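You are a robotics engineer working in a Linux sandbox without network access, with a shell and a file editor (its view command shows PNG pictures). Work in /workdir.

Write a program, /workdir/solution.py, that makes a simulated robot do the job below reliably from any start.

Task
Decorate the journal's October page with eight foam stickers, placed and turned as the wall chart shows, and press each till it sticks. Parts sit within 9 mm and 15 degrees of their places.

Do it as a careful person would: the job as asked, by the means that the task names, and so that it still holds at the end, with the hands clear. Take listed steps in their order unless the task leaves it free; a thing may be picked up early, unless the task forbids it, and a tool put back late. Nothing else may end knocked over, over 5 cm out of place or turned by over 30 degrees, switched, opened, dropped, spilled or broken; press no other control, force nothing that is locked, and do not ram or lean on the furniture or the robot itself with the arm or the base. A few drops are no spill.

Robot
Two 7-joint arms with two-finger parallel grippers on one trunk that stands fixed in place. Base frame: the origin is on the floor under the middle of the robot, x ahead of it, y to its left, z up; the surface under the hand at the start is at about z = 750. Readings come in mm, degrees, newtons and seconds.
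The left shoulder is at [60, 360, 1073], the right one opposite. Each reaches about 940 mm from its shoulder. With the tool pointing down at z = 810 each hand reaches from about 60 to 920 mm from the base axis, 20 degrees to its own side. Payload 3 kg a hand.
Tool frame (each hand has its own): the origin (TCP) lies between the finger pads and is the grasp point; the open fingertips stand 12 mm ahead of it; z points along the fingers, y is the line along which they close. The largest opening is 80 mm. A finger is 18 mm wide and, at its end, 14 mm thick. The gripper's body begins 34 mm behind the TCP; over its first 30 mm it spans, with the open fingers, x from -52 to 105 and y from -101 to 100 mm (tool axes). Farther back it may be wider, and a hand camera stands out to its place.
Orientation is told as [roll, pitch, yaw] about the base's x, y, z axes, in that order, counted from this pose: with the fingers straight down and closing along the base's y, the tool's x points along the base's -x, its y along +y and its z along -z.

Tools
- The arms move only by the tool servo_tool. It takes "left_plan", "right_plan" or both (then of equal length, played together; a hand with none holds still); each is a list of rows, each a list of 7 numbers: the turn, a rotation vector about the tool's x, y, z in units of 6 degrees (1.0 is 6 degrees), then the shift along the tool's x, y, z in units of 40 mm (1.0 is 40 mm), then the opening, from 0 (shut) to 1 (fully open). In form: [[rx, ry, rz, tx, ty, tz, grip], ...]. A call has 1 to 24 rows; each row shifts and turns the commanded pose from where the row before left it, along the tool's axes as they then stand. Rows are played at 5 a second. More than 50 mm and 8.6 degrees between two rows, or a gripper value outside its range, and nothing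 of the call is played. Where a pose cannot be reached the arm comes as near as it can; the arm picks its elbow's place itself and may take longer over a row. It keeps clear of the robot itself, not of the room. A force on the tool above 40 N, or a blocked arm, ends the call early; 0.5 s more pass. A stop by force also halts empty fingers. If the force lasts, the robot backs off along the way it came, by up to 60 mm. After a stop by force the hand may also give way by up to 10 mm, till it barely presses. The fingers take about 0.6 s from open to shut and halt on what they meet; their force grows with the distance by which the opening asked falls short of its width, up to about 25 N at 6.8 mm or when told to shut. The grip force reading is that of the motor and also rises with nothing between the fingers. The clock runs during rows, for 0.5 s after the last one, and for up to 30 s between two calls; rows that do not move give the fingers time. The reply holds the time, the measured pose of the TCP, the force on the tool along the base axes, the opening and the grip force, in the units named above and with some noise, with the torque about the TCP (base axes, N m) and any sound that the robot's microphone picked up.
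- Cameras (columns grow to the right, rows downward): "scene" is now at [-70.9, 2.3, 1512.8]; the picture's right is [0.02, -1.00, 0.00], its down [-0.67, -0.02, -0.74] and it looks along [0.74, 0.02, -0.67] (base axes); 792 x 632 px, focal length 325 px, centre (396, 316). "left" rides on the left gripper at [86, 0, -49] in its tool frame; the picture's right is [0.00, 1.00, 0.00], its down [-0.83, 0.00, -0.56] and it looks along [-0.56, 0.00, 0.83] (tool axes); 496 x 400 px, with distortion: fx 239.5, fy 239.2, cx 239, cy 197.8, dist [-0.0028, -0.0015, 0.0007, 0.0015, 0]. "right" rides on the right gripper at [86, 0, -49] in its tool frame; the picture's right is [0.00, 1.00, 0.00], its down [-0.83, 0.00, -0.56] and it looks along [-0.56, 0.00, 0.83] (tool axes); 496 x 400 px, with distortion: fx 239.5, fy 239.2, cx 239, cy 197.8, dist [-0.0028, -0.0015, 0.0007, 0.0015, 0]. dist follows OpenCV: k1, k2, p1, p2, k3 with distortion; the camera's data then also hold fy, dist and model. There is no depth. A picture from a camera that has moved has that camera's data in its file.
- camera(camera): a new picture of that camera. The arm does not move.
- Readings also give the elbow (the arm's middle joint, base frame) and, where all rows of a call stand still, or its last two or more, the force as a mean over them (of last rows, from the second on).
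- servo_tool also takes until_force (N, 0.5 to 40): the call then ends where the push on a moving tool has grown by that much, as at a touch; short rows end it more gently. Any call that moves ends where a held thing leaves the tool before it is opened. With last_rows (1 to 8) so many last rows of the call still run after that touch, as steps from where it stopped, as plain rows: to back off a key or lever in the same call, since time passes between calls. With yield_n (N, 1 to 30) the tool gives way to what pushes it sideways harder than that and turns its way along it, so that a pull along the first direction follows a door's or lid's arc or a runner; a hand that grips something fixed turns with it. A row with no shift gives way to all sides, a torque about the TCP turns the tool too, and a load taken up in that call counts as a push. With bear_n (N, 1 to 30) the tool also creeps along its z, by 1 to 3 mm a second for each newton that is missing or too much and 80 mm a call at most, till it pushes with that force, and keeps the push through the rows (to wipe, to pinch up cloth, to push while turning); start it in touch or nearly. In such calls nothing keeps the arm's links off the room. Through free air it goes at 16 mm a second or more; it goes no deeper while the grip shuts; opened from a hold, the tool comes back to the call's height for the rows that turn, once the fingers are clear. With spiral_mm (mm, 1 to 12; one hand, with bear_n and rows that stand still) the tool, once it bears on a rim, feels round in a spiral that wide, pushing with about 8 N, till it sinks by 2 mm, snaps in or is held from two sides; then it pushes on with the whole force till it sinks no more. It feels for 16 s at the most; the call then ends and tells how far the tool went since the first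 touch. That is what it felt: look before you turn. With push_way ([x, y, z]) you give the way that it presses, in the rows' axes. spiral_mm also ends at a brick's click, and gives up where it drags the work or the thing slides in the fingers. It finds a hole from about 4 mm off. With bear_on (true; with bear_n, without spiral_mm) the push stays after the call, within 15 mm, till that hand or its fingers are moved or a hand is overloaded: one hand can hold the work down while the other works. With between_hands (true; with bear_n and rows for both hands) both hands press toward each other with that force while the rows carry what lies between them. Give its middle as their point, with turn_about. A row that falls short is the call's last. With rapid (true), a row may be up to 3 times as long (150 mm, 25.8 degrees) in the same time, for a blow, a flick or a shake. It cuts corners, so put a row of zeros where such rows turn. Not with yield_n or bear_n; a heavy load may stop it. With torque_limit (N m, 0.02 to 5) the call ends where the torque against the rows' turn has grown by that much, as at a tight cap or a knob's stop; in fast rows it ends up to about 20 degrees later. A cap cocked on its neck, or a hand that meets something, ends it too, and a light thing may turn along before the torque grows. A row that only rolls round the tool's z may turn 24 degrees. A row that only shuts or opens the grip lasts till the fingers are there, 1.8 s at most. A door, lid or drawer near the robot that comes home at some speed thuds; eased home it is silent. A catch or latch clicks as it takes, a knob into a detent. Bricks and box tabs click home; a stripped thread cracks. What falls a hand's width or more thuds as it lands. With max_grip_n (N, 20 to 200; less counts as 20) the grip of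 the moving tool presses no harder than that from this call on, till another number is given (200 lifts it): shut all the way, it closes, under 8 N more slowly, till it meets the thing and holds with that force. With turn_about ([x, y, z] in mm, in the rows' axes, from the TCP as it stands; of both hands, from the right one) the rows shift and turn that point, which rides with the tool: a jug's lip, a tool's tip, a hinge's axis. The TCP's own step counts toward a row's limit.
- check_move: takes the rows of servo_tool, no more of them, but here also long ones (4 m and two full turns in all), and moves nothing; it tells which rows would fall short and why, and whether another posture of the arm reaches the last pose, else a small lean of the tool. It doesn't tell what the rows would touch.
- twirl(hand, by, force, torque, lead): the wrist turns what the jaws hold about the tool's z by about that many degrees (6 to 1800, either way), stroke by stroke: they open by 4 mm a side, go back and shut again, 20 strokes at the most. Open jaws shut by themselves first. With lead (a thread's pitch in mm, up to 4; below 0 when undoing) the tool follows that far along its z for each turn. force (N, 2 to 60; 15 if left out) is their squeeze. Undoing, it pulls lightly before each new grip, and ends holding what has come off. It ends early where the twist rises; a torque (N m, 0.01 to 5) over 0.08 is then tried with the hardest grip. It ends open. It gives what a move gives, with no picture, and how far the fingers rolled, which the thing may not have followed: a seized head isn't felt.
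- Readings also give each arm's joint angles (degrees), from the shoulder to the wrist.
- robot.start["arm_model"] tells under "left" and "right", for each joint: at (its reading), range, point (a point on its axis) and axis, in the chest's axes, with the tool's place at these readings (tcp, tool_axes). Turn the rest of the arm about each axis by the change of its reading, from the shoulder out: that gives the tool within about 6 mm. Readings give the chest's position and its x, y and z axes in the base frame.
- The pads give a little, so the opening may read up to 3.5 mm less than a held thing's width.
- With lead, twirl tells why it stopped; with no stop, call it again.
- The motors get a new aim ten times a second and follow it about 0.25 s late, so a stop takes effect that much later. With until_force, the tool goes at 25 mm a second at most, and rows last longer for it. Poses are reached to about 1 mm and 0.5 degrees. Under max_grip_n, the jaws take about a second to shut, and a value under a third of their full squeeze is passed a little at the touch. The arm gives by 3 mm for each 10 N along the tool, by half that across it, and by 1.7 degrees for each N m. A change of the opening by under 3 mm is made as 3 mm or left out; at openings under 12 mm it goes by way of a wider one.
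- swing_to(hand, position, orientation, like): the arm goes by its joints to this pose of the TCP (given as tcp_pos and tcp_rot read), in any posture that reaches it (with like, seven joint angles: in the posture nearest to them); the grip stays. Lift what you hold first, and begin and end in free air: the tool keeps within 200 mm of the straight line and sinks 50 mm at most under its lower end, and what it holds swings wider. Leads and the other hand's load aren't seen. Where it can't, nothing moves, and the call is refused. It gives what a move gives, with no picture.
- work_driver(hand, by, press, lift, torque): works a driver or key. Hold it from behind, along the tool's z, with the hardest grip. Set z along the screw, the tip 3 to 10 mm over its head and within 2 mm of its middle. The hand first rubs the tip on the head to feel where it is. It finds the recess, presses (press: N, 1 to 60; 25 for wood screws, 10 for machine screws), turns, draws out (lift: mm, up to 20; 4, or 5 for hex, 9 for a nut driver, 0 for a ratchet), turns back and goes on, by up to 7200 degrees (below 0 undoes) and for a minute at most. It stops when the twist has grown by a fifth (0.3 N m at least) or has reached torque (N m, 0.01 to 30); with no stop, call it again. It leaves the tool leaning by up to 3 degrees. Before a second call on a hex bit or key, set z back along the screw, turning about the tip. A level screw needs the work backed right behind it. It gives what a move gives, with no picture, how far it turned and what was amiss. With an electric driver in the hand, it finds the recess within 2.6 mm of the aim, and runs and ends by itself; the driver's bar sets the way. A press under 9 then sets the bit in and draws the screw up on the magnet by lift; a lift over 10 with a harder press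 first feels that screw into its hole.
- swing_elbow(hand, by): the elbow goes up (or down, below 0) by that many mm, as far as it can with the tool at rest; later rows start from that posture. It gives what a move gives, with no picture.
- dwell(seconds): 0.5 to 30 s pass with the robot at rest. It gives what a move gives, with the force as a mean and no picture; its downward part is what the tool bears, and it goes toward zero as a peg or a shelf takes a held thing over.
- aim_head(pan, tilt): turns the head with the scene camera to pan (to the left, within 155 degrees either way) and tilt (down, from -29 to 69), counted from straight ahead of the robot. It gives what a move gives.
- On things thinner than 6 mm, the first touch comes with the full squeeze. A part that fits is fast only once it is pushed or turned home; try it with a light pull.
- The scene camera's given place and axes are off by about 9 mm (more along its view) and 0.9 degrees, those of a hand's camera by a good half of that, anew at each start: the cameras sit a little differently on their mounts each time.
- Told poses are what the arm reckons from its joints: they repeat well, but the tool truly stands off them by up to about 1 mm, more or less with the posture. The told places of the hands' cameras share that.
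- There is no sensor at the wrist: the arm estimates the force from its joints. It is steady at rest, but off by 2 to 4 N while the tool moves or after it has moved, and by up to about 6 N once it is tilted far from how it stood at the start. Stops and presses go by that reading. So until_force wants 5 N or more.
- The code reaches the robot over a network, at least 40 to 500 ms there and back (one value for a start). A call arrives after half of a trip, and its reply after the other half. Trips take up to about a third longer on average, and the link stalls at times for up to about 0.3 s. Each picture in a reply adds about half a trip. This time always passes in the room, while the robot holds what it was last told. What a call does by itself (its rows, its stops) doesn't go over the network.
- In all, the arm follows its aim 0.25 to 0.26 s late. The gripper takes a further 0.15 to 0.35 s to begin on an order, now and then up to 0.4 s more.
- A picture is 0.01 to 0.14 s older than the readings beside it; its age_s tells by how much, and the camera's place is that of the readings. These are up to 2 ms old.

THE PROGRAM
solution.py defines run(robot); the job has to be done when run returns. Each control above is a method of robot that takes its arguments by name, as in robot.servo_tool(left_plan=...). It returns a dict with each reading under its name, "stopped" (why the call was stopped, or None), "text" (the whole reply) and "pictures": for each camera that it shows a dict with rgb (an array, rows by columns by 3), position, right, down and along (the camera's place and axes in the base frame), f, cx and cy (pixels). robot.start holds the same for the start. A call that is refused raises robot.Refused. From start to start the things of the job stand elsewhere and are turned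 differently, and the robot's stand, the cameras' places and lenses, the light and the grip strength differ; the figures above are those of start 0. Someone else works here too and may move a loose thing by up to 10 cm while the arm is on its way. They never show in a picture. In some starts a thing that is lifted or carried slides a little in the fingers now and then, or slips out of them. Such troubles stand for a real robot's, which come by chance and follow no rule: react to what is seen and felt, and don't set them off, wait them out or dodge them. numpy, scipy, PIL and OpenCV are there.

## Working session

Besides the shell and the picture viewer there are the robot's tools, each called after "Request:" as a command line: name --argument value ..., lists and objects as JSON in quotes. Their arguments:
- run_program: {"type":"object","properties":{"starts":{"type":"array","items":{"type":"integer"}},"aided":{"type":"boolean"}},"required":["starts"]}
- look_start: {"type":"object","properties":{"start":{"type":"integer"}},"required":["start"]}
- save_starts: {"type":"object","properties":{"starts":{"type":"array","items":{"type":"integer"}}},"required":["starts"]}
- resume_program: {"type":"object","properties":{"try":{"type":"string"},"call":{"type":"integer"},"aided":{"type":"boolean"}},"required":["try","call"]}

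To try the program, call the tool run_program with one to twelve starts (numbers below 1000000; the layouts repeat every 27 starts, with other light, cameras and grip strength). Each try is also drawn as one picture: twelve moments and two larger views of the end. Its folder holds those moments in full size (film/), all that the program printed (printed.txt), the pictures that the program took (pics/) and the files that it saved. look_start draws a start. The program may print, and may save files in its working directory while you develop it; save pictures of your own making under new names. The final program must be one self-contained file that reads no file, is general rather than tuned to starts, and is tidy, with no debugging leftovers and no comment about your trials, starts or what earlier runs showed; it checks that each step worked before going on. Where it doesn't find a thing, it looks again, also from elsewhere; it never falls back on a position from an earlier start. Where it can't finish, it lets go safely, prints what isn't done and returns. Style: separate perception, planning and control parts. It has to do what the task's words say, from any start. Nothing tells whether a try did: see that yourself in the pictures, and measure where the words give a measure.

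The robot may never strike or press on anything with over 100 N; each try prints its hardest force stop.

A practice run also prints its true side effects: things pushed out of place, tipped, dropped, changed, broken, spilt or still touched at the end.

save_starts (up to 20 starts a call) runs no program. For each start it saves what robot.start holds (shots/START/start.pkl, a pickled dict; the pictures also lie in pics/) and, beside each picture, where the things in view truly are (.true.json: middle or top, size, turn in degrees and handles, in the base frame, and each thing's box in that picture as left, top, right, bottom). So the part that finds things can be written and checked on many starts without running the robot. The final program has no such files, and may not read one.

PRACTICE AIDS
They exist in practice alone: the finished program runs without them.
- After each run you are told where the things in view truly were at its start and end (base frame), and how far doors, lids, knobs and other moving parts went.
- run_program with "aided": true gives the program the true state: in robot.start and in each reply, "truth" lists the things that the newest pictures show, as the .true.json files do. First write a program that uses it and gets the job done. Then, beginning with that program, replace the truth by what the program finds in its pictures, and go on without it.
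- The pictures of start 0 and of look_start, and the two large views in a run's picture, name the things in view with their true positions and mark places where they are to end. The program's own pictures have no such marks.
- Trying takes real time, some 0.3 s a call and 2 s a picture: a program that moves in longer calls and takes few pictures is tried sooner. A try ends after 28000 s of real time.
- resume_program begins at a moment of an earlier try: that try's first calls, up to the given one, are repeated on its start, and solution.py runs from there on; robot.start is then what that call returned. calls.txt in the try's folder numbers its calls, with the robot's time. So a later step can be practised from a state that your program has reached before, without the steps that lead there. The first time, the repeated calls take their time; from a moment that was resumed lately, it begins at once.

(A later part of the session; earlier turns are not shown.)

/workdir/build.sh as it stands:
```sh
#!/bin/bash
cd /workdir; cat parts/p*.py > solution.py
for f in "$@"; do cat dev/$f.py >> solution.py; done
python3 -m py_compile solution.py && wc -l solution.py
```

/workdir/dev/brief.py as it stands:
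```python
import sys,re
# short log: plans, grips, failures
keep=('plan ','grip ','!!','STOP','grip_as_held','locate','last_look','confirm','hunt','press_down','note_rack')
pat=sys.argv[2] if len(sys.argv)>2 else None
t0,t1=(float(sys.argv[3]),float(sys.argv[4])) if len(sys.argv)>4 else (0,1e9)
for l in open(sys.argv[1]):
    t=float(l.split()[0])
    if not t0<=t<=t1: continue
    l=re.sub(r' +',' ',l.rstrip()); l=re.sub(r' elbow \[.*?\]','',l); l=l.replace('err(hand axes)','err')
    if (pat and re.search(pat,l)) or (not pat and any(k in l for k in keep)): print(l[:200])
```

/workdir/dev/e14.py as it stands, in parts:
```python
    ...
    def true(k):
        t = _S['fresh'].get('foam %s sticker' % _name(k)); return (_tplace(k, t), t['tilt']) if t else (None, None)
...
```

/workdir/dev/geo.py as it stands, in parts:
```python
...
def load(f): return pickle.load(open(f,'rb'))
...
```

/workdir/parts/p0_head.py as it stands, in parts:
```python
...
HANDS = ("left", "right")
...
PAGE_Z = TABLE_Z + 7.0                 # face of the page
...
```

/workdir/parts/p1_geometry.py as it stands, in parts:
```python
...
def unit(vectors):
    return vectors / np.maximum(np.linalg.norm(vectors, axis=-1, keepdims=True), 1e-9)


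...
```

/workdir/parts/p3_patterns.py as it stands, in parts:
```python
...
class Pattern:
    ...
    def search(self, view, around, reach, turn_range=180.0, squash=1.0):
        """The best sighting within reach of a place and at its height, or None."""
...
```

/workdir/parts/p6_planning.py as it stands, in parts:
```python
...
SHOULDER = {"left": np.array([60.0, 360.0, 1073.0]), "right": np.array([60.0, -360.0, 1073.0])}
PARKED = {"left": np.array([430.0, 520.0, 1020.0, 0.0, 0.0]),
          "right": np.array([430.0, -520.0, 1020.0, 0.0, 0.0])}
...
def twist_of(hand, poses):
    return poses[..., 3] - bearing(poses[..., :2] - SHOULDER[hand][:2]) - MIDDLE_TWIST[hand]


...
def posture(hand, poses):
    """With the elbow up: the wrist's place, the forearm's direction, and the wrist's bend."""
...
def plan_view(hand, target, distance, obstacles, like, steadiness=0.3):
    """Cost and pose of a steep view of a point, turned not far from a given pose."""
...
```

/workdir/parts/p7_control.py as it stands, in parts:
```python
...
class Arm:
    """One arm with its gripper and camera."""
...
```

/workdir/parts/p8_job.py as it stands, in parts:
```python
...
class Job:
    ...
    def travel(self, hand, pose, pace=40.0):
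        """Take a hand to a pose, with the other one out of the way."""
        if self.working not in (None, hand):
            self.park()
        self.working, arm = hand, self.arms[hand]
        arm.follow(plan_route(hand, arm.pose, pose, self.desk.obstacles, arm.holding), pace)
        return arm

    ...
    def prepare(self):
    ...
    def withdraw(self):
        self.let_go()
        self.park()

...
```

```bash
cd /workdir && for a in "108 100 135" "99 108 140" "108 620 640" "99 700 740"; do set -- $a; echo == $1; python3 dev/brief.py runs/021_start$1/log.txt '.' $2 $3 | sed -E 's/F \[[^]]*\] //; s/stopped in //; s/; the comman//; s/ (left|right) pose//' | cut -c1-190 | head -14; done
```

```text
== 108
 100.4 c50 STOP row 7 (right hand): the held thing left the tool; the comma [849.4 -99.5 790.4 41.3 -20. ] open 38.9 asked 39.3 sq 0.2
 102.5 c51 grip 45.26 6.00 -> True [849.3 -99.4 790.4 41.3 -20. ] open 40.9 asked 39.3 sq 5.5
 102.5 c51 lay right ice cream <x-1.1 y-4.7 yaw60 t-20 d2.5 o45.4 w45.3 c1.9> (-64.0 -36.0 4.0 0.0)
 109.8 c54 note_page View -> True right (605.7 230.4 757.0 0.1) []
 113.4 c55 grip_as_held right ice cream <x-1.1 y-4.7 yaw60 t-20 d2.5 o45.4 w45.3 c1.9> -> <x-1.1 y-4.7 yaw60 t-20 d2.5 o45.4 w45.3 c1.9> TRUE (571.4 177.5 894.0 0.0) tilt 0 err [-4.9 32.8] 6
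 116.9 c57 feel_down [540.6 189.7 771.4 60.1 -20. ] 4.50 -> True [541. 189.5 771. 59.9 -20. ] open 40.9 asked 39.3 sq 6.0
 131.0 c63 note_page View -> True left (605.0 229.6 757.0 -0.0) []
 131.0 c63 hunt ice cream
== 99
 108.5 c48 feel_down [866.4 -84.1 791.2 54.1 -25. ] 0.00 -> False [866.6 -84.5 791.6 54.1 -25. ] open 53.0 asked 54.2 sq 0.1
 111.2 c49 grip 45.18 6.00 -> True [867. -84.6 791.7 54.1 -25. ] open 39.9 asked 39.2 sq 5.1
 111.2 c49 lay right ice cream <x-1.7 y-5.5 yaw60 t-25 d2.5 o45.2 w45.2 c2.8> (-64.0 -36.0 4.0 0.0)
 121.1 c53 note_page View -> True right (606.6 229.8 757.0 -0.4) [([605.0, 230.0, 753.0], -90.0)]
 124.7 c54 grip_as_held right ice cream <x-1.7 y-5.5 yaw60 t-25 d2.5 o45.2 w45.2 c2.8> -> <x-1.7 y-5.5 yaw60 t-25 d2.5 o45.2 w45.2 c2.8> TRUE (586.5 220.9 842.0 -29.0) tilt 0 err [-50.2 23.4
 128.8 c56 feel_down [540.6 188.8 771.7 59.6 -25. ] 4.50 -> True [540.1 188.9 771.1 59.4 -25.1] open 39.9 asked 39.2 sq 5.3
== 108
 620.0 c269 note_rack View (776.3 -77.9 778.0 -8.0) -> None (774.8 -77.1 778.0 -7.7) rails [-55. 5.3 74.4]
 620.0 c269 locate ice lolly -> (786.3 -31.0 782.0 11.8) off [238.51 11.94] TRUE (786.1 -31.7 782.0 12.0) tilt 0 err [-0.5 -0.5] -0
 620.0 c269 transfer ice lolly
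 620.0 c269 plan [[2.21 right <x-1.2 y-4.9 yaw66 t-14 d5.0 o32.7 w32.7 c1.5>] (532.2 242.3 761.0 -0.1)]
 620.0 c269 pick right ice lolly <x-1.2 y-4.9 yaw66 t-14 d5.0 o32.7 w32.7 c1.5>
 634.3 c273 STOP row 7 (right hand): the held thing left the tool; the comma [786.2 -35.7 840.6 77.9 -14.2] open 36.7 asked 41.7 sq 13.4
 636.4 c275 !! last_look Failure it wasn't where it had been seen
 636.4 c275 !! pick Failure it wasn't where it had been seen
 636.4 c275 !! transfer Failure it wasn't where it had been seen
 636.4 c275 let_go
== 99
 712.6 c271 STOP row 3 (right hand): the held thing left the tool; the comma [793.3 -41.3 840.5 96.3 -14. ] open 41.6 asked 41.9 sq 3.0
 714.9 c273 last_look right ice lolly [7.00 12.00] -> (792.7 -32.5 782.0 24.1) TRUE (791.5 -32.9 782.0 24.0) tilt 0 err [ 0.3 -1.3] 0
 724.2 c277 feel_down [794.2 -40.3 786.2 96.1 -14. ] 0.00 -> True [794.6 -40.1 790.5 96.1 -14.1] open 41.6 asked 41.9 sq 4.1
 736.1 c282 grip 32.83 6.00 -> False [793.9 -40.4 790.8 96.1 -14.1] open 33.3 asked 26.8 sq 18.4
 736.1 c282 !! pick Failure the fingers didn't get hold of it
 736.1 c282 !! transfer Failure the fingers didn't get hold of it
 736.1 c282 let_go
```

```bash
cd /workdir && ls runs/021_start108/pics | grep right.png | sed -n 1,22p | tr '\n' ' '; cat dev/mont.py | head -5; ls runs/021_start99/pics | grep right.png | sed -n 1,22p | tr '\n' ' '; du -sh runs
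```

```text
000_right.png 032_right.png 034_right.png 036_right.png 039_right.png 041_right.png 043_right.png 050_right.png 054_right.png 058_right.png 068_right.png 1001_right.png 1004_right.png 1008_right.png 1010_right.png 1013_right.png 1016_right.png 1018_right.png 1021_right.png 1024_right.png 1027_right.png 1030_right.png import sys, pickle, cv2, numpy as np
def load(p):
    if p.endswith('.pkl'): return cv2.cvtColor(pickle.load(open(p,'rb'))['rgb'], cv2.COLOR_RGB2BGR)
    return cv2.imread(p)
out, cols, sc = sys.argv[1], int(sys.argv[2]), float(sys.argv[3])
000_right.png 030_right.png 033_right.png 036_right.png 039_right.png 041_right.png 043_right.png 050_right.png 054_right.png 058_right.png 068_right.png 1185_right.png 1188_right.png 1190_right.png 1193_right.png 1205_right.png 1219_right.png 1228_right.png 1237_right.png 1240_right.png 1244_right.png 1246_right.png 2.1G	runs
```

```bash
cd /workdir && ls runs/021_start108/pics | grep right.png | sort -n | sed -n 8,16p | tr '\n' ' '; P=runs/021_start108/pics; Q=runs/021_start99/pics; python3 dev/mont.py view/a.png 3 0.9 $P/050_right.png $P/054_right.png $P/058_right.png $Q/050_right.png $Q/054_right.png $Q/058_right.png
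```

```text
050_right.png 054_right.png 058_right.png 068_right.png 317_right.png 322_right.png 325_right.png 328_right.png 330_right.png 
```

View /workdir/view/a.png

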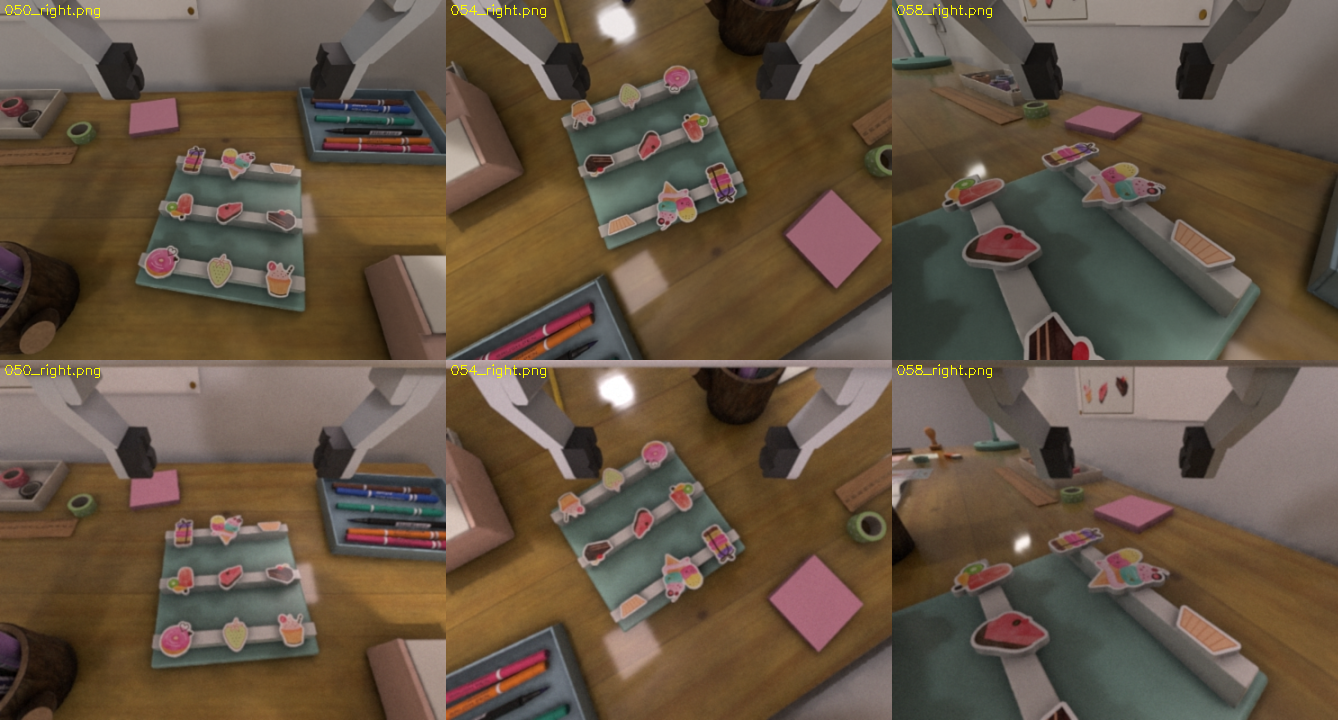

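```bash
cd /workdir && ls runs/021_start108/pics | grep png | sort -n | sed -n 24,34p | tr '\n' ' '; P=runs/021_start108/pics; python3 dev/mont.py view/a.png 3 0.9 $P/068_right.png $P/317_right.png $P/322_right.png; sed -n 50,64p runs/021_start108/calls.txt | cut -c1-150
```

```text
082_left.png 084_left.png 087_left.png 089_left.png 092_left.png 094_left.png 097_left.png 099_left.png 103_left.png 105_left.png 108_left.png 50 100.4 s servo_tool
51 102.5 s servo_tool
52 104.3 s servo_tool
53 109.8 s servo_tool
54 109.9 s camera
55 113.4 s servo_tool
56 114.6 s servo_tool
57 116.9 s servo_tool
58 119.3 s servo_tool
59 120.8 s servo_tool
60 126.4 s servo_tool
61 127.6 s servo_tool
62 131.0 s servo_tool
63 131.2 s camera
64 133.3 s servo_tool
```

View /workdir/view/a.png

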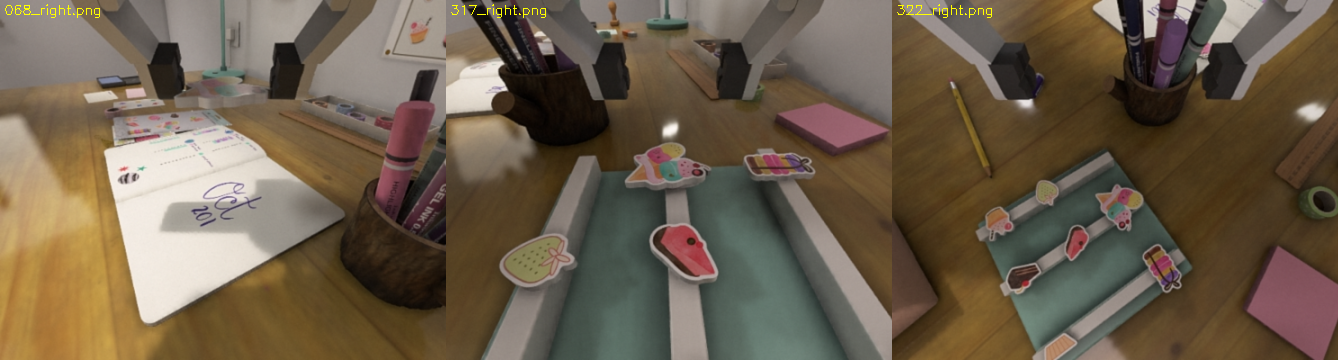

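```bash
cd /workdir && L=runs/021_start108/log.txt; grep -n "pick .* chocolate" $L | head -3 | cut -c1-120; t=$(grep "pick .* chocolate" $L | head -1 | awk '{print $1}'); python3 dev/brief.py $L '.' $t 99999 | sed -E 's/F \[[^]]*\] //; s/stopped in //; s/; the comman//; s/ (left|right) pose//' | cut -c1-180 | head -40; for s in 108 99; do grep -h '!!' runs/021_start$s/log.txt | sed -E 's/^ *[0-9.]+ c[0-9]+ +//' | cut -c1-90 | sort | uniq -c | sort -rn | head -8; done
```

```text
223:1955.5 c796       pick right chocolate cake <x-1.1 y-2.5 yaw90 t25 d0.0 o24.8 w24.7 c2.4>
1955.5 c796 note_rack View (773.4 -77.5 778.0 -8.0) -> None (773.4 -77.5 778.0 -8.0) rails [-55. 5.3 74.4]
1955.5 c796 locate chocolate cake -> (768.3 -143.1 782.0 11.6) off [403.79 11.90] TRUE (769.0 -142.3 782.0 11.0) tilt 0 err [0.4 1. ] 1
1955.5 c796 transfer chocolate cake
1955.5 c796 plan [[55.44 right <x-1.1 y-2.5 yaw90 t25 d0.0 o24.8 w24.7 c2.4>] (529.3 182.4 761.0 -0.3)]
1955.5 c796 pick right chocolate cake <x-1.1 y-2.5 yaw90 t25 d0.0 o24.8 w24.7 c2.4>
1963.2 c799 last_look right chocolate cake [7.00 12.00] -> (769.3 -143.2 782.0 11.4) TRUE (769.0 -142.3 782.0 11.0) tilt 0 err [-1. -0.2] 0
1967.7 c801 feel_down [ 768.7 -145.8 793. 101.4 25. ] 0.00 -> False [ 769.6 -146.1 793.3 101.4 24.8] open 33.8 asked 33.8 sq 0.1
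1972.1 c803 grip 24.67 4.50 -> False [ 769.6 -146.2 793.3 101.4 24.8] open 16.9 asked 17.0 sq 0.0
1972.1 c803 !! pick Failure the fingers didn't get hold of it
1972.1 c803 !! transfer Failure the fingers didn't get hold of it
1972.1 c803 let_go
1981.1 c808 note_rack View (773.4 -77.5 778.0 -8.0) -> None (773.4 -77.5 778.0 -8.0) rails [-55. 5.3 74.4]
1981.1 c808 hunt chocolate cake
2132.1 c863 !! hunt Failure it wasn't found
2132.1 c863 !! locate Failure it wasn't found
2132.1 c863 let_go
2140.9 c867 note_rack View (773.4 -77.5 778.0 -8.0) -> None (773.4 -77.5 778.0 -8.0) rails [-55. 5.3 74.4]
2140.9 c867 hunt chocolate cake
2300.1 c924 !! hunt Failure it wasn't found
2300.1 c924 !! locate Failure it wasn't found
2300.1 c924 let_go
2309.0 c928 note_rack View (773.4 -77.5 778.0 -8.0) -> None (773.4 -77.5 778.0 -8.0) rails [-55. 5.3 74.4]
2309.0 c928 hunt chocolate cake
2466.0 c983 !! hunt Failure it wasn't found
2466.0 c983 !! locate Failure it wasn't found
2466.0 c983 let_go
2474.8 c987 note_rack View (773.4 -77.5 778.0 -8.0) -> None (773.4 -77.5 778.0 -8.0) rails [-55. 5.3 74.4]
2474.8 c987 hunt chocolate cake
2629.5 c1041 !! hunt Failure it wasn't found
2629.5 c1041 !! locate Failure it wasn't found
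2629.5 c1041 let_go
2638.4 c1045 note_rack View (773.4 -77.5 778.0 -8.0) -> None (773.4 -77.5 778.0 -8.0) rails [-55. 5.3 74.4]
2638.4 c1045 hunt chocolate cake
2714.0 c1070 !! hunt Failure the left arm falls short of a pose
2714.0 c1070 !! locate Failure the left arm falls short of a pose
2714.0 c1070 let_go
2717.5 c1073 note_rack View (773.4 -77.5 778.0 -8.0) -> None (773.4 -77.5 778.0 -8.0) rails [-55. 5.3 74.4]
2717.5 c1073 hunt chocolate cake
2724.1 c1076 !! hunt Failure the left arm falls short of a pose
2724.1 c1076 !! locate Failure the left arm falls short of a pose
     47 !! locate Failure it wasn't found
     47 !! hunt Failure it wasn't found
     35 !! locate Failure the left arm falls short of a pose
     35 !! hunt Failure the left arm falls short of a pose
      4 !! transfer Failure the fingers didn't get hold of it
      4 !! pick Failure the fingers didn't get hold of it
      3 !! last_look Failure it wasn't where it had been seen
      2 !! press Failure it wasn't where it had been seen
     61 !! locate Failure it wasn't found
     61 !! hunt Failure it wasn't found
     43 !! locate Failure the left arm falls short of a pose
     43 !! hunt Failure the left arm falls short of a pose
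      6 !! locate Failure the left arm has no free way
      6 !! hunt Failure the left arm has no free way
      6 !! confirm Failure the left arm has no free way
      6 !! confirm Failure the left arm falls short of a pose
```

```bash
cd /workdir && python3 - <<'EOF'
import re
for s in (108,99):
    L=open(f'runs/021_start{s}/log.txt').read().split('\n')
    B=open(f'runs/021_start{s}/bias.txt').read().split('\n')
    calls=[l.split() for l in open(f'runs/021_start{s}/calls.txt')]
    cams=[float(c[1]) for c in calls if c[3]=='camera']
    n=0
    for i,l in enumerate(L):
        if '!! hunt' in l and ('short' in l or 'free way' in l):
            t=float(l.split()[0]); k=sum(c<=t+0.3 for c in cams)
            n+=1
            if n<4 or n%12==0: print(s,t,l[-28:],'| last looks',[re.sub(r'\[.*?\] ','',b,1) for b in B[k-2:k]],'%.0f s before'%(t-cams[k-1]))
EOF
python3 - <<'EOF'
import pickle
d=pickle.load(open('/workdir/shots/0/start.pkl','rb'))
for h in ('left','right'): print(h,[(j['at'],j['range']) for j in d['arm_model'][h]['joints']] if 'joints' in d['arm_model'][h] else d['arm_model'][h].keys())
EOF
```

```text
108 1308.3 ft arm falls short of a pose | last looks ['right [883.0, -170.0, 936.0, 165.0, 25.0]', 'left [881.0, 116.0, 937.0, -180.0, 25.0]'] 6 s before
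108 1609.4 ft arm falls short of a pose | last looks ['right [882.0, -170.0, 936.0, 165.0, 25.0]', 'left [880.0, 116.0, 936.0, -180.0, 25.0]'] 7 s before
108 2714.0 ft arm falls short of a pose | last looks ['right [872.0, -265.0, 937.0, 150.0, 24.0]', 'left [865.0, 22.0, 936.0, -195.0, 25.0]'] 6 s before
108 3016.2 ft arm falls short of a pose | last looks ['right [881.0, -167.0, 936.0, 165.0, 25.0]', 'left [880.0, 118.0, 936.0, -180.0, 25.0]'] 7 s before
108 6801.0 ft arm falls short of a pose | last looks ['right [871.0, -266.0, 936.0, 150.0, 25.0]', 'left [865.0, 22.0, 936.0, -195.0, 25.0]'] 5 s before
99 2616.3 the left arm has no free way | last looks ['left [718.0, -59.0, 936.0, 60.0, 25.0]', 'left [793.0, 16.0, 937.0, -150.0, 25.0]'] 5 s before
99 2697.2 the left arm has no free way | last looks ['left [653.0, -146.0, 936.0, -135.0, 25.0]', 'left [793.0, 16.0, 937.0, -150.0, 25.0]'] 6 s before
99 2783.0 ft arm falls short of a pose | last looks ['left [793.0, 16.0, 936.0, -150.0, 25.0]', 'left [760.0, -58.0, 853.0, -150.0, 25.0]'] 3 s before
99 5027.4 ft arm falls short of a pose | last looks ['left [515.0, -5.0, 936.0, -119.0, 25.0]', 'left [664.0, 144.0, 936.0, -119.0, 25.0]'] 5 s before
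99 8816.4 ft arm falls short of a pose | last looks ['left [514.0, -155.0, 936.0, -120.0, 25.0]', 'left [814.0, 146.0, 937.0, -120.0, 25.0]'] 6 s before
99 12687.9 the left arm has no free way | last looks ['left [703.0, -86.0, 943.0, 60.0, 15.0]', 'left [792.0, 15.0, 936.0, -150.0, 25.0]'] 5 s before
99 14986.5 ft arm falls short of a pose | last looks ['left [515.0, -154.0, 936.0, -120.0, 25.0]', 'left [814.0, 147.0, 936.0, -120.0, 25.0]'] 7 s before
left dict_keys(['at', 'range', 'point', 'axis', 'slides', 'tcp', 'tool_axes'])
right dict_keys(['at', 'range', 'point', 'axis', 'slides', 'tcp', 'tool_axes'])<stdin>:12: DeprecationWarning: 'count' is passed as positional argument
```

```bash
cd /workdir && python3 - <<'EOF'
import pickle
d=pickle.load(open('/workdir/shots/0/start.pkl','rb'))
for h in ('left','right'): print(h,d['arm_model'][h]['range'])
EOF
cat > dev/e15.py <<'EOF'

def run(robot):
    job = Job(robot); job.prepare(); desk = job.desk
    rng = np.random.default_rng(int(abs(robot.start['left_tcp_pos'][0] * 10))); out = open('travel.txt', 'w'); rec = []
    note = Arm.note
    def n2(self, reply): note(self, reply); self.joints = np.array(reply[self.hand + '_joint angles']); self.text = reply['text']; rec.append((self.hand, self.pose.copy(), self.joints, np.array(self.elbow)))
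    Arm.note = n2
    hand = 'left'
    for n in range(130):
        if n % 13 == 0: hand = HANDS[n // 13 % 2]
        arm = job.arms[hand]
        for _ in range(20):
            pt = np.r_[rng.uniform(450, 900), rng.uniform(-300, 300) + desk.page.y - 230, PAGE_Z]
            cost, pose = plan_view(hand, pt, rng.choice([180., 260.]), desk.obstacles, arm.pose)
            if np.isfinite(cost): break
        start = arm.pose.copy()
        for attempt in range(3):
            try:
                job.travel(hand, pose); break
            except Failure as f:
                w, _, b = posture(hand, pose[None])
                print(n, attempt, hand, str(f)[-22:], 'from', np.int32(start), 'to', np.int32(pose), 'at', np.int32(arm.pose), 'J', np.int32(arm.joints), 'el', np.int32(arm.elbow), 'str %.0f bend %.0f tw %.0f' % (np.linalg.norm(w - SHOULDER[hand]), b[0], twist_of(hand, pose)), file=out, flush=True)
                if attempt == 0: print('    ', arm.text[:200].replace('\n', ' '), file=out, flush=True)
        pickle.dump(rec, open('travel.pkl', 'wb'))
    job.withdraw()
EOF
./build.sh debug e15
```

```text
left [[-164.0, 164.0], [-99.0, 99.0], [-164.0, 164.0], [6.0, 174.0], [-164.0, 164.0], [-33.0, 179.0], [-209.0, 119.0]]
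right [[-164.0, 164.0], [-99.0, 99.0], [-164.0, 164.0], [6.0, 174.0], [-164.0, 164.0], [-33.0, 179.0], [-209.0, 119.0]]
1825 solution.py
```

Request:
run_program --starts '[0,2]'

```text
start 0: the program ran to its end; ended at 751 s after 262 calls; force stops 0; side effects: none; picture: runs/022_start0/film.png
truly, at the start (base frame, mm): foam ice cream sticker middle [848.0, -97.0, 780.0], turned -99.0 degrees; foam donut sticker middle [730.0, -22.0, 780.0], turned -99.0 degrees; foam ice lolly sticker middle [789.0, -31.0, 780.0], turned -99.0 degrees; foam macaron sticker middle [856.0, -41.0, 780.0], turned -99.0 degrees; foam cupcake sticker middle [713.0, -133.0, 780.0], turned -99.0 degrees; foam cheesecake sticker middle [781.0, -86.0, 780.0], turned -99.0 degrees; foam chocolate cake sticker middle [772.0, -142.0, 780.0], turned -99.0 degrees; foam strawberry sticker middle [721.0, -78.0, 780.0], turned -99.0 degrees; thermal printer design dial middle [629.0, -252.0, 807.0], turned to -0.0 degrees (shut -45.0, open 45.0); print key middle [627.0, -280.0, 802.0], slid to -0.0 (shut 0.0, open 2.0); thermal printer power switch middle [625.0, -299.0, 805.0], slid to 0.0 (shut 0.0, open 10.0); thermal printer lid middle [699.0, -280.0, 805.0], turned to -0.0 degrees (shut 0.0, open 105.0); thermal printer middle [642.0, -280.0, 778.0], turned -90.0 degrees; magenta gel pen cap middle [658.0, 103.0, 885.0], turned 67.0 degrees; pink highlighter cap middle [675.0, 135.0, 866.0], turned 77.0 degrees; grey fineliner cap middle [704.0, 147.0, 879.0], turned 170.0 degrees
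truly, at the end (base frame, mm): foam ice cream sticker middle [848.0, -97.0, 780.0], turned -99.0 degrees; foam donut sticker middle [730.0, -22.0, 780.0], turned -99.0 degrees; foam ice lolly sticker middle [789.0, -31.0, 780.0], turned -99.0 degrees; foam macaron sticker middle [856.0, -41.0, 780.0], turned -99.0 degrees; foam cupcake sticker middle [713.0, -133.0, 780.0], turned -99.0 degrees; foam cheesecake sticker middle [781.0, -86.0, 780.0], turned -99.0 degrees; foam chocolate cake sticker middle [772.0, -142.0, 780.0], turned -99.0 degrees; foam strawberry sticker middle [721.0, -78.0, 780.0], turned -99.0 degrees; sticker pack end flap middle [535.0, 516.0, 764.0], turned to -0.0 degrees (shut 0.0, open 178.0); cherry sticker middle [536.0, 506.0, 763.0], turned -94.0 degrees; sticker sheet fold middle [541.0, 515.0, 762.0], turned to -0.0 degrees (shut 0.0, open 70.0); gold tassel middle [503.0, 495.0, 751.0], turned -70.0 degrees; cheesecake sticker middle [557.0, 518.0, 762.0], turned -94.0 degrees; cupcake sticker middle [558.0, 548.0, 762.0], turned -94.0 degrees; macaron sticker middle [563.0, 479.0, 761.0], turned -91.0 degrees; sticker sheet fold middle [572.0, 513.0, 761.0], turned to 0.0 degrees (shut 0.0, open 70.0)
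truly, parts that move: thermal printer design dial turns from -45 (shut) to 45 (open) degrees: -0 at the start, -0 to -0 on the way, -0 at the end; print key slides from 0 (shut) to 2 (open) mm: -0 at the start, -0 to -0 on the way, -0 at the end; thermal printer power switch slides from 0 (shut) to 10 (open) mm: 0 at the start, 0 to 0 on the way, 0 at the end; thermal printer lid turns from 0 (shut) to 105 (open) degrees: -0 at the start, -0 to -0 on the way, -0 at the end; sticker pack end flap turns from 0 (shut) to 178 (open) degrees: -0 at the start, -0 to -0 on the way, -0 at the end; sticker sheet fold turns from 0 (shut) to 70 (open) degrees: -0 at the start, -0 to -0 on the way, -0 at the end; sticker sheet fold turns from 0 (shut) to 70 (open) degrees: -0 at the start, -0 to -0 on the way, -0 at the end; sticker sheet fold turns from 0 (shut) to 70 (open) degrees: 0 at the start, 0 to 0 on the way, 0 at the end

start 2: the program ran to its end; ended at 751 s after 256 calls; force stops 0; side effects: none; picture: runs/022_start2/film.png
truly, at the start (base frame, mm): foam ice cream sticker middle [832.0, -176.0, 780.0], turned -91.0 degrees; foam donut sticker middle [705.0, -117.0, 780.0], turned -91.0 degrees; foam ice lolly sticker middle [765.0, -118.0, 780.0], turned -91.0 degrees; foam macaron sticker middle [833.0, -120.0, 780.0], turned -91.0 degrees; foam cupcake sticker middle [702.0, -228.0, 780.0], turned -91.0 degrees; foam cheesecake sticker middle [763.0, -174.0, 780.0], turned -91.0 degrees; foam chocolate cake sticker middle [762.0, -230.0, 780.0], turned -91.0 degrees; foam strawberry sticker middle [703.0, -172.0, 780.0], turned -91.0 degrees; grey fineliner cap middle [704.0, 47.0, 879.0], turned 170.0 degrees; magenta gel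 pen cap middle [658.0, 3.0, 885.0], turned 67.0 degrees; pink highlighter cap middle [675.0, 35.0, 866.0], turned 77.0 degrees; mint highlighter cap middle [728.0, 25.0, 866.0], turned 119.0 degrees; black fineliner cap middle [669.0, -21.0, 879.0], turned 64.0 degrees; blue fineliner cap middle [693.0, -32.0, 879.0], turned 82.0 degrees; lilac highlighter cap middle [724.0, -15.0, 866.0], turned 78.0 degrees; thermal printer design dial middle [629.0, -352.0, 807.0], turned to -0.0 degrees (shut -45.0, open 45.0)
truly, at the end (base frame, mm): foam ice cream sticker middle [832.0, -176.0, 780.0], turned -91.0 degrees; foam donut sticker middle [705.0, -117.0, 780.0], turned -91.0 degrees; foam ice lolly sticker middle [765.0, -118.0, 780.0], turned -91.0 degrees; foam macaron sticker middle [833.0, -120.0, 780.0], turned -91.0 degrees; foam cupcake sticker middle [702.0, -228.0, 780.0], turned -91.0 degrees; foam cheesecake sticker middle [763.0, -174.0, 780.0], turned -91.0 degrees; foam chocolate cake sticker middle [762.0, -230.0, 780.0], turned -91.0 degrees; foam strawberry sticker middle [703.0, -172.0, 780.0], turned -91.0 degrees; washi tape roll middle [535.0, 518.0, 757.0], turned -20.0 degrees; sticker pack end flap middle [535.0, 416.0, 764.0], turned to -0.0 degrees (shut 0.0, open 178.0); cupcake sticker middle [558.0, 448.0, 762.0], turned -94.0 degrees; sticker sheet fold middle [541.0, 415.0, 762.0], turned to -0.0 degrees (shut 0.0, open 70.0); cherry sticker middle [536.0, 406.0, 763.0], turned -94.0 degrees; cheesecake sticker middle [557.0, 418.0, 762.0], turned -94.0 degrees; gold tassel middle [503.0, 395.0, 751.0], turned -70.0 degrees; sticker sheet fold middle [572.0, 413.0, 761.0], turned to 0.0 degrees (shut 0.0, open 70.0)
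truly, parts that move: thermal printer design dial turns from -45 (shut) to 45 (open) degrees: -0 at the start, -0 to -0 on the way, -0 at the end; print key slides from 0 (shut) to 2 (open) mm: -0 at the start, -0 to -0 on the way, -0 at the end; thermal printer power switch slides from 0 (shut) to 10 (open) mm: 0 at the start, 0 to 0 on the way, 0 at the end; sticker sheet fold turns from 0 (shut) to 70 (open) degrees: -0 at the start, -0 to -0 on the way, -0 at the end; thermal printer lid turns from 0 (shut) to 105 (open) degrees: -0 at the start, -0 to -0 on the way, -0 at the end; sticker sheet fold turns from 0 (shut) to 70 (open) degrees: -0 at the start, -0 to -0 on the way, -0 at the end; sticker sheet fold turns from 0 (shut) to 70 (open) degrees: 0 at the start, 0 to 0 on the way, 0 at the end; tracker page fold turns from 0 (shut) to 60 (open) degrees: -0.6 at the start, -0.6 to 0 on the way, 0 at the end
```

```bash
cd /workdir; cat runs/022_start*/travel.txt | cut -c1-260 | sed -E 's/ +/ /g' | head -40
```

```text
96 0 right falls short of a pose from [684 -31 855 209 24] to [819 -26 936 209 24] at [706 -51 855 209 24] J [-137 -39 163 104 34 15 -208] el [ 267 -198 1264] str 664 bend 34 tw 141
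 t: 593.3 left_tcp_pos: [430.0, 519.0, 1019.3] left_tcp_rot: [0.1, 0.2, 0.1] left_wrist_force: [1.2, 1.9, -1.6] left_torque: [-0.14, 0.17, 0.2] left_grip_width: 80.0 left_grasp_force: 0.1 left_joint an
```

```bash
cd /workdir && python3 - <<'EOF'
exec(open('/workdir/dev/lib.py').read())
for s in (0,2):
    rec=pickle.load(open(f'runs/022_start{s}/travel.pkl','rb'))
    for h in HANDS:
        R=[r for r in rec if r[0]==h]; J=np.array([r[2] for r in R]); P=np.array([r[1] for r in R]); E=np.array([r[3] for r in R])
        print(s,h,len(R),'J min',np.int32(J.min(0)),'max',np.int32(J.max(0)))
        print('   parked:',*[np.int32(j) for j,p in zip(J,P) if np.linalg.norm(p-PARKED[h])<5][::2])
        w=posture(h,P)[0]; n=unit(np.cross(w-SHOULDER[h],[0,0,1])); off=np.sum((E-SHOULDER[h])*n,1)
        print('   elbow off plane pct',np.percentile(off,[0,5,50,95,100]),' J7+twist',np.percentile(J[:,6]+twist_of(h,P)+45,[0,5,50,95,100]))
rec=pickle.load(open(f'runs/022_start0/travel.pkl','rb'))+pickle.load(open(f'runs/022_start2/travel.pkl','rb'))
i=[k for k,r in enumerate(rec) if r[2][2]>160][0]
for r in rec[i-6:i+4]: print(r[0],np.int32(r[1]),np.int32(r[2]),np.int32(r[3]))
EOF
```

```text
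0 left 111 J min [-144  -66   36   48  -93   23 -155] max [ 23  82 130 153  72 102 103]
   parked: [-66 -27  42 148  22  55 -41] [-59 -26  36 148  18  54 -37] [-132   53  115  145  -49   72   15] [-131   54  114  145  -50   74   16]
   elbow off plane pct [-272.22 -241.71 -116.33   94.01  141.01]  J7+twist [-243.13 -217.79  -26.03  231.44  296.17]
0 right 104 J min [-146  -75   32   48  -90    8 -208] max [ 29  76 164 152  81  94  96]
   parked: [-135   48  117  145  -45   68   12] [-65 -28  41 148  22  55 -40] [-146   36  125  147  -33   60    3]
   elbow off plane pct [-218.64 -183.34   78.73  176.87  222.41]  J7+twist [-59.42 -37.48  24.34  60.07  69.76]
2 left 106 J min [-139  -84   35   40  -90   12 -205] max [ 27  83 150 153  96 102  66]
   parked: [-139   42  120  146  -40   65    8] [-88 -44  60 146  41  65 -56] [-64 -27  40 148  21  55 -40]
   elbow off plane pct [-208.81 -169.74   74.85  239.77  301.35]  J7+twist [-300.   -268.94 -124.72  172.52  248.85]
2 right 103 J min [-145  -85   44   44  -86   14 -208] max [ 23  80 143 154  98 102  99]
   parked: [-132   53  115  145  -49   72   15] [-138   45  118  146  -42   66    9] [-95 -55  65 145  50  74 -63]
   elbow off plane pct [-293.3  -264.28  -94.04  174.91  244.3 ]  J7+twist [-57.63 -41.95 -13.23  47.02  54.61]
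left [ 430  519 1019    0    0] [-127   61  113  144  -55   79   19] [ -38  614 1252]
right [ 591 -198  864    0   14] [-124  -33  137  112   29   60   -4] [ 233 -207 1304]
right [ 667 -113  882  135   21] [-122  -35  145  109   -2   34 -104] [ 227 -184 1292]
right [800  25 891 209  24] [-134  -58  153   68   36   35 -200] [ 301 -167 1177]
right [683 138 935 209  24] [-115  -48  146   82   32   33 -187] [ 221 -122 1230]
right [432 156 857 194  25] [ -75  -41  134  119   31   15 -153] [  56 -101 1272]
right [684 -31 855 209  24] [-134  -38  164  107   35   13 -207] [ 257 -192 1271]
right [706 -51 855 209  24] [-137  -39  163  104   34   15 -208] [ 267 -198 1264]
right [819 -25 936 209  24] [-137  -53  151   70   36   39 -204] [ 304 -188 1203]
right [408 -37 935 179  24] [ -35  -28   88  151   28   16 -148] [ -15 -206 1351]
```

```bash
cd /workdir && python3 - <<'EOF'
import glob,json,numpy as np
T={}
for f in glob.glob('/workdir/shots/0/pics/*.true.json'):
    for t in json.load(open(f))['things']: T[t['name']]=t
for n,t in T.items():
    if t['centre'][2]>800 and 'liner' not in n and 'lighter' not in n and 'printer' not in n: print(n,t['centre'],t.get('size'))
EOF
python3 -c "
import cv2
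a=cv2.imread('/workdir/shots/0/pics/000_scene.png'); cv2.imwrite('/workdir/view/a.png',cv2.resize(a[130:430,130:680],None,fx=2,fy=2,interpolation=cv2.INTER_CUBIC))"
```

```text
print key [627.0, -280.0, 802.0] None
magenta gel pen cap [658.0, 103.0, 885.0] [14.0, 12.0, 32.0]
```

View /workdir/view/a.png

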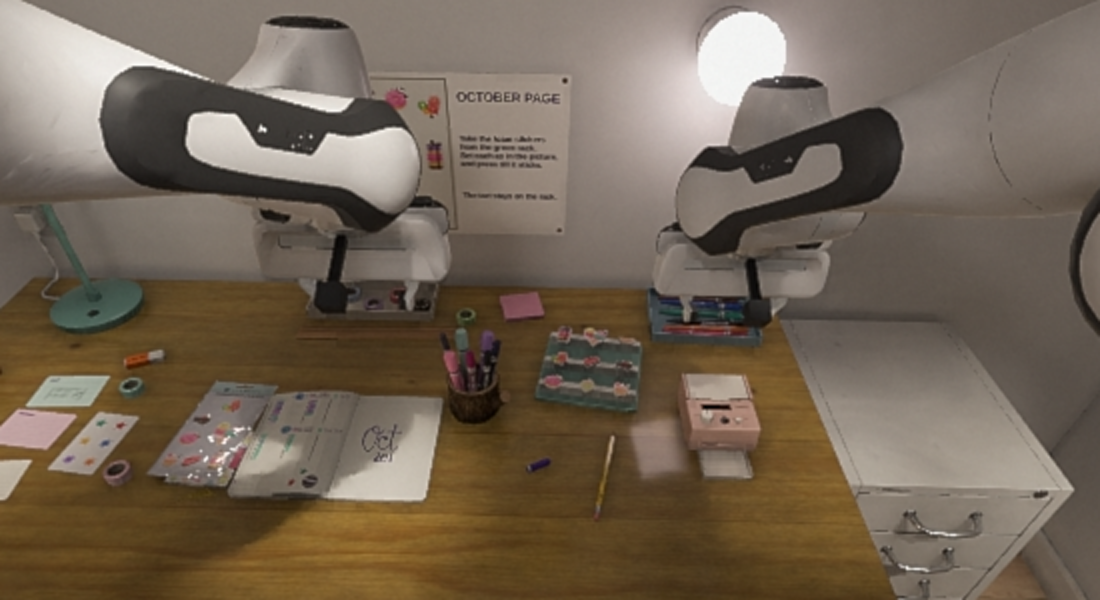

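```bash
cd /workdir && ls runs/022_start2/film | head -20 | tr '\n' ' '; ls runs/022_start2/pics | grep png | sort -n | head -12 | tr '\n' ' '; f=$(ls runs/022_start2/film/*.png | sed -n 12p); g=$(ls runs/022_start2/pics/*left.png | sed -n 2p); python3 -c "
import cv2,numpy as np
a=cv2.imread('$f'); b=cv2.imread('$g'); a=cv2.resize(a,(int(a.shape[1]*400/a.shape[0]),400)); cv2.imwrite('view/a.png',np.hstack([a,b]))"
```

```text
00_0s.png 01_22s.png 02_62s.png 03_99s.png 04_127s.png 05_184s.png 06_229s.png 07_323s.png 08_406s.png 09_503s.png 10_696s.png 11_751s.png 000_left.png 000_right.png 000_scene.png 005_left.png 008_left.png 011_left.png 014_left.png 016_left.png 019_left.png 022_left.png 024_left.png 028_left.png 
```

View /workdir/view/a.png

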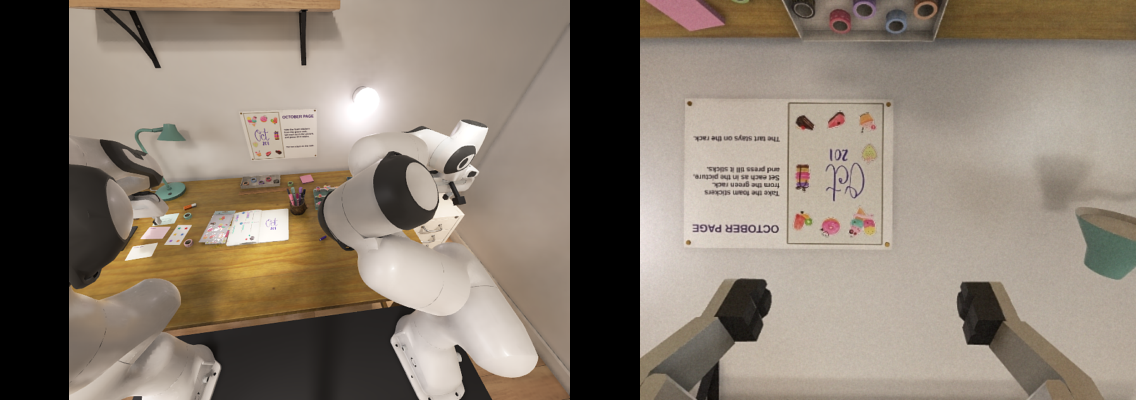

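```bash
cd /workdir && for s in 108 99; do grep -B3 '!! last_look' runs/021_start$s/log.txt | grep -E "pick |press " | sed -E 's/ +/ /g' | cut -c1-100; done; grep -h -E "last_look .*TRUE|locate .*TRUE" runs/021_start*/log.txt | python3 -c "
import sys,re,numpy as np,collections
D=collections.defaultdict(list)
for l in sys.stdin:
    m=re.search(r'(last_look \w+|locate) ([a-z ]+) .*tilt (\S+) err\(hand axes\) \[(.*?)\] (\S+)',l)
    if m and float(m[3])<3: D[m[1][:6],m[2]].append(list(map(float,m[4].split()))+[float(m[5])])
for k,v in sorted(D.items()): v=np.array(v); print(k,len(v),'max pos %.1f max turn %.0f'%(np.hypot(v[:,0],v[:,1]).max(),np.abs(v[:,2]).max()))
"; grep -h press_down runs/021_start108/log.txt | sed -E 's/.*-> ([0-9.]+).*/\1/' | tr '\n' ' '; grep -h " hunt " runs/021_start*/log.txt | grep -v '!!' | sed -E 's/.*hunt //' | sort | uniq -c
```

```text
 620.0 c269 pick right ice lolly <x-1.2 y-4.9 yaw66 t-14 d5.0 o32.7 w32.7 c1.5>
6879.4 c2723 press strawberry
6961.0 c2773 press strawberry
('last_l', 'cheesecake') 6 max pos 2.1 max turn 0
('last_l', 'chocolate cake') 3 max pos 1.8 max turn 1
('last_l', 'cupcake') 8 max pos 2.5 max turn 1
('last_l', 'donut') 5 max pos 1.3 max turn 1
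('last_l', 'ice cream') 5 max pos 1.2 max turn 1
('last_l', 'ice lolly') 5 max pos 1.3 max turn 0
('last_l', 'macaron') 7 max pos 1.7 max turn 1
('last_l', 'strawberry') 5 max pos 2.0 max turn 1
('locate', 'cheesecake') 13 max pos 3.0 max turn 1
('locate', 'chocolate cake') 7 max pos 2.6 max turn 3
('locate', 'cupcake') 15 max pos 1.7 max turn 0
('locate', 'donut') 12 max pos 2.2 max turn 1
('locate', 'ice cream') 8 max pos 2.3 max turn 1
('locate', 'ice lolly') 9 max pos 1.3 max turn 1
('locate', 'macaron') 14 max pos 2.8 max turn 1
('locate', 'strawberry') 13 max pos 2.4 max turn 1
8.70 9.69 8.15 8.68 9.12 8.98 9.86 8.55 8.18 8.79 8.02 8.34       1 cheesecake
     55 chocolate cake
     69 ice cream
     70 ice lolly
      3 strawberry
```

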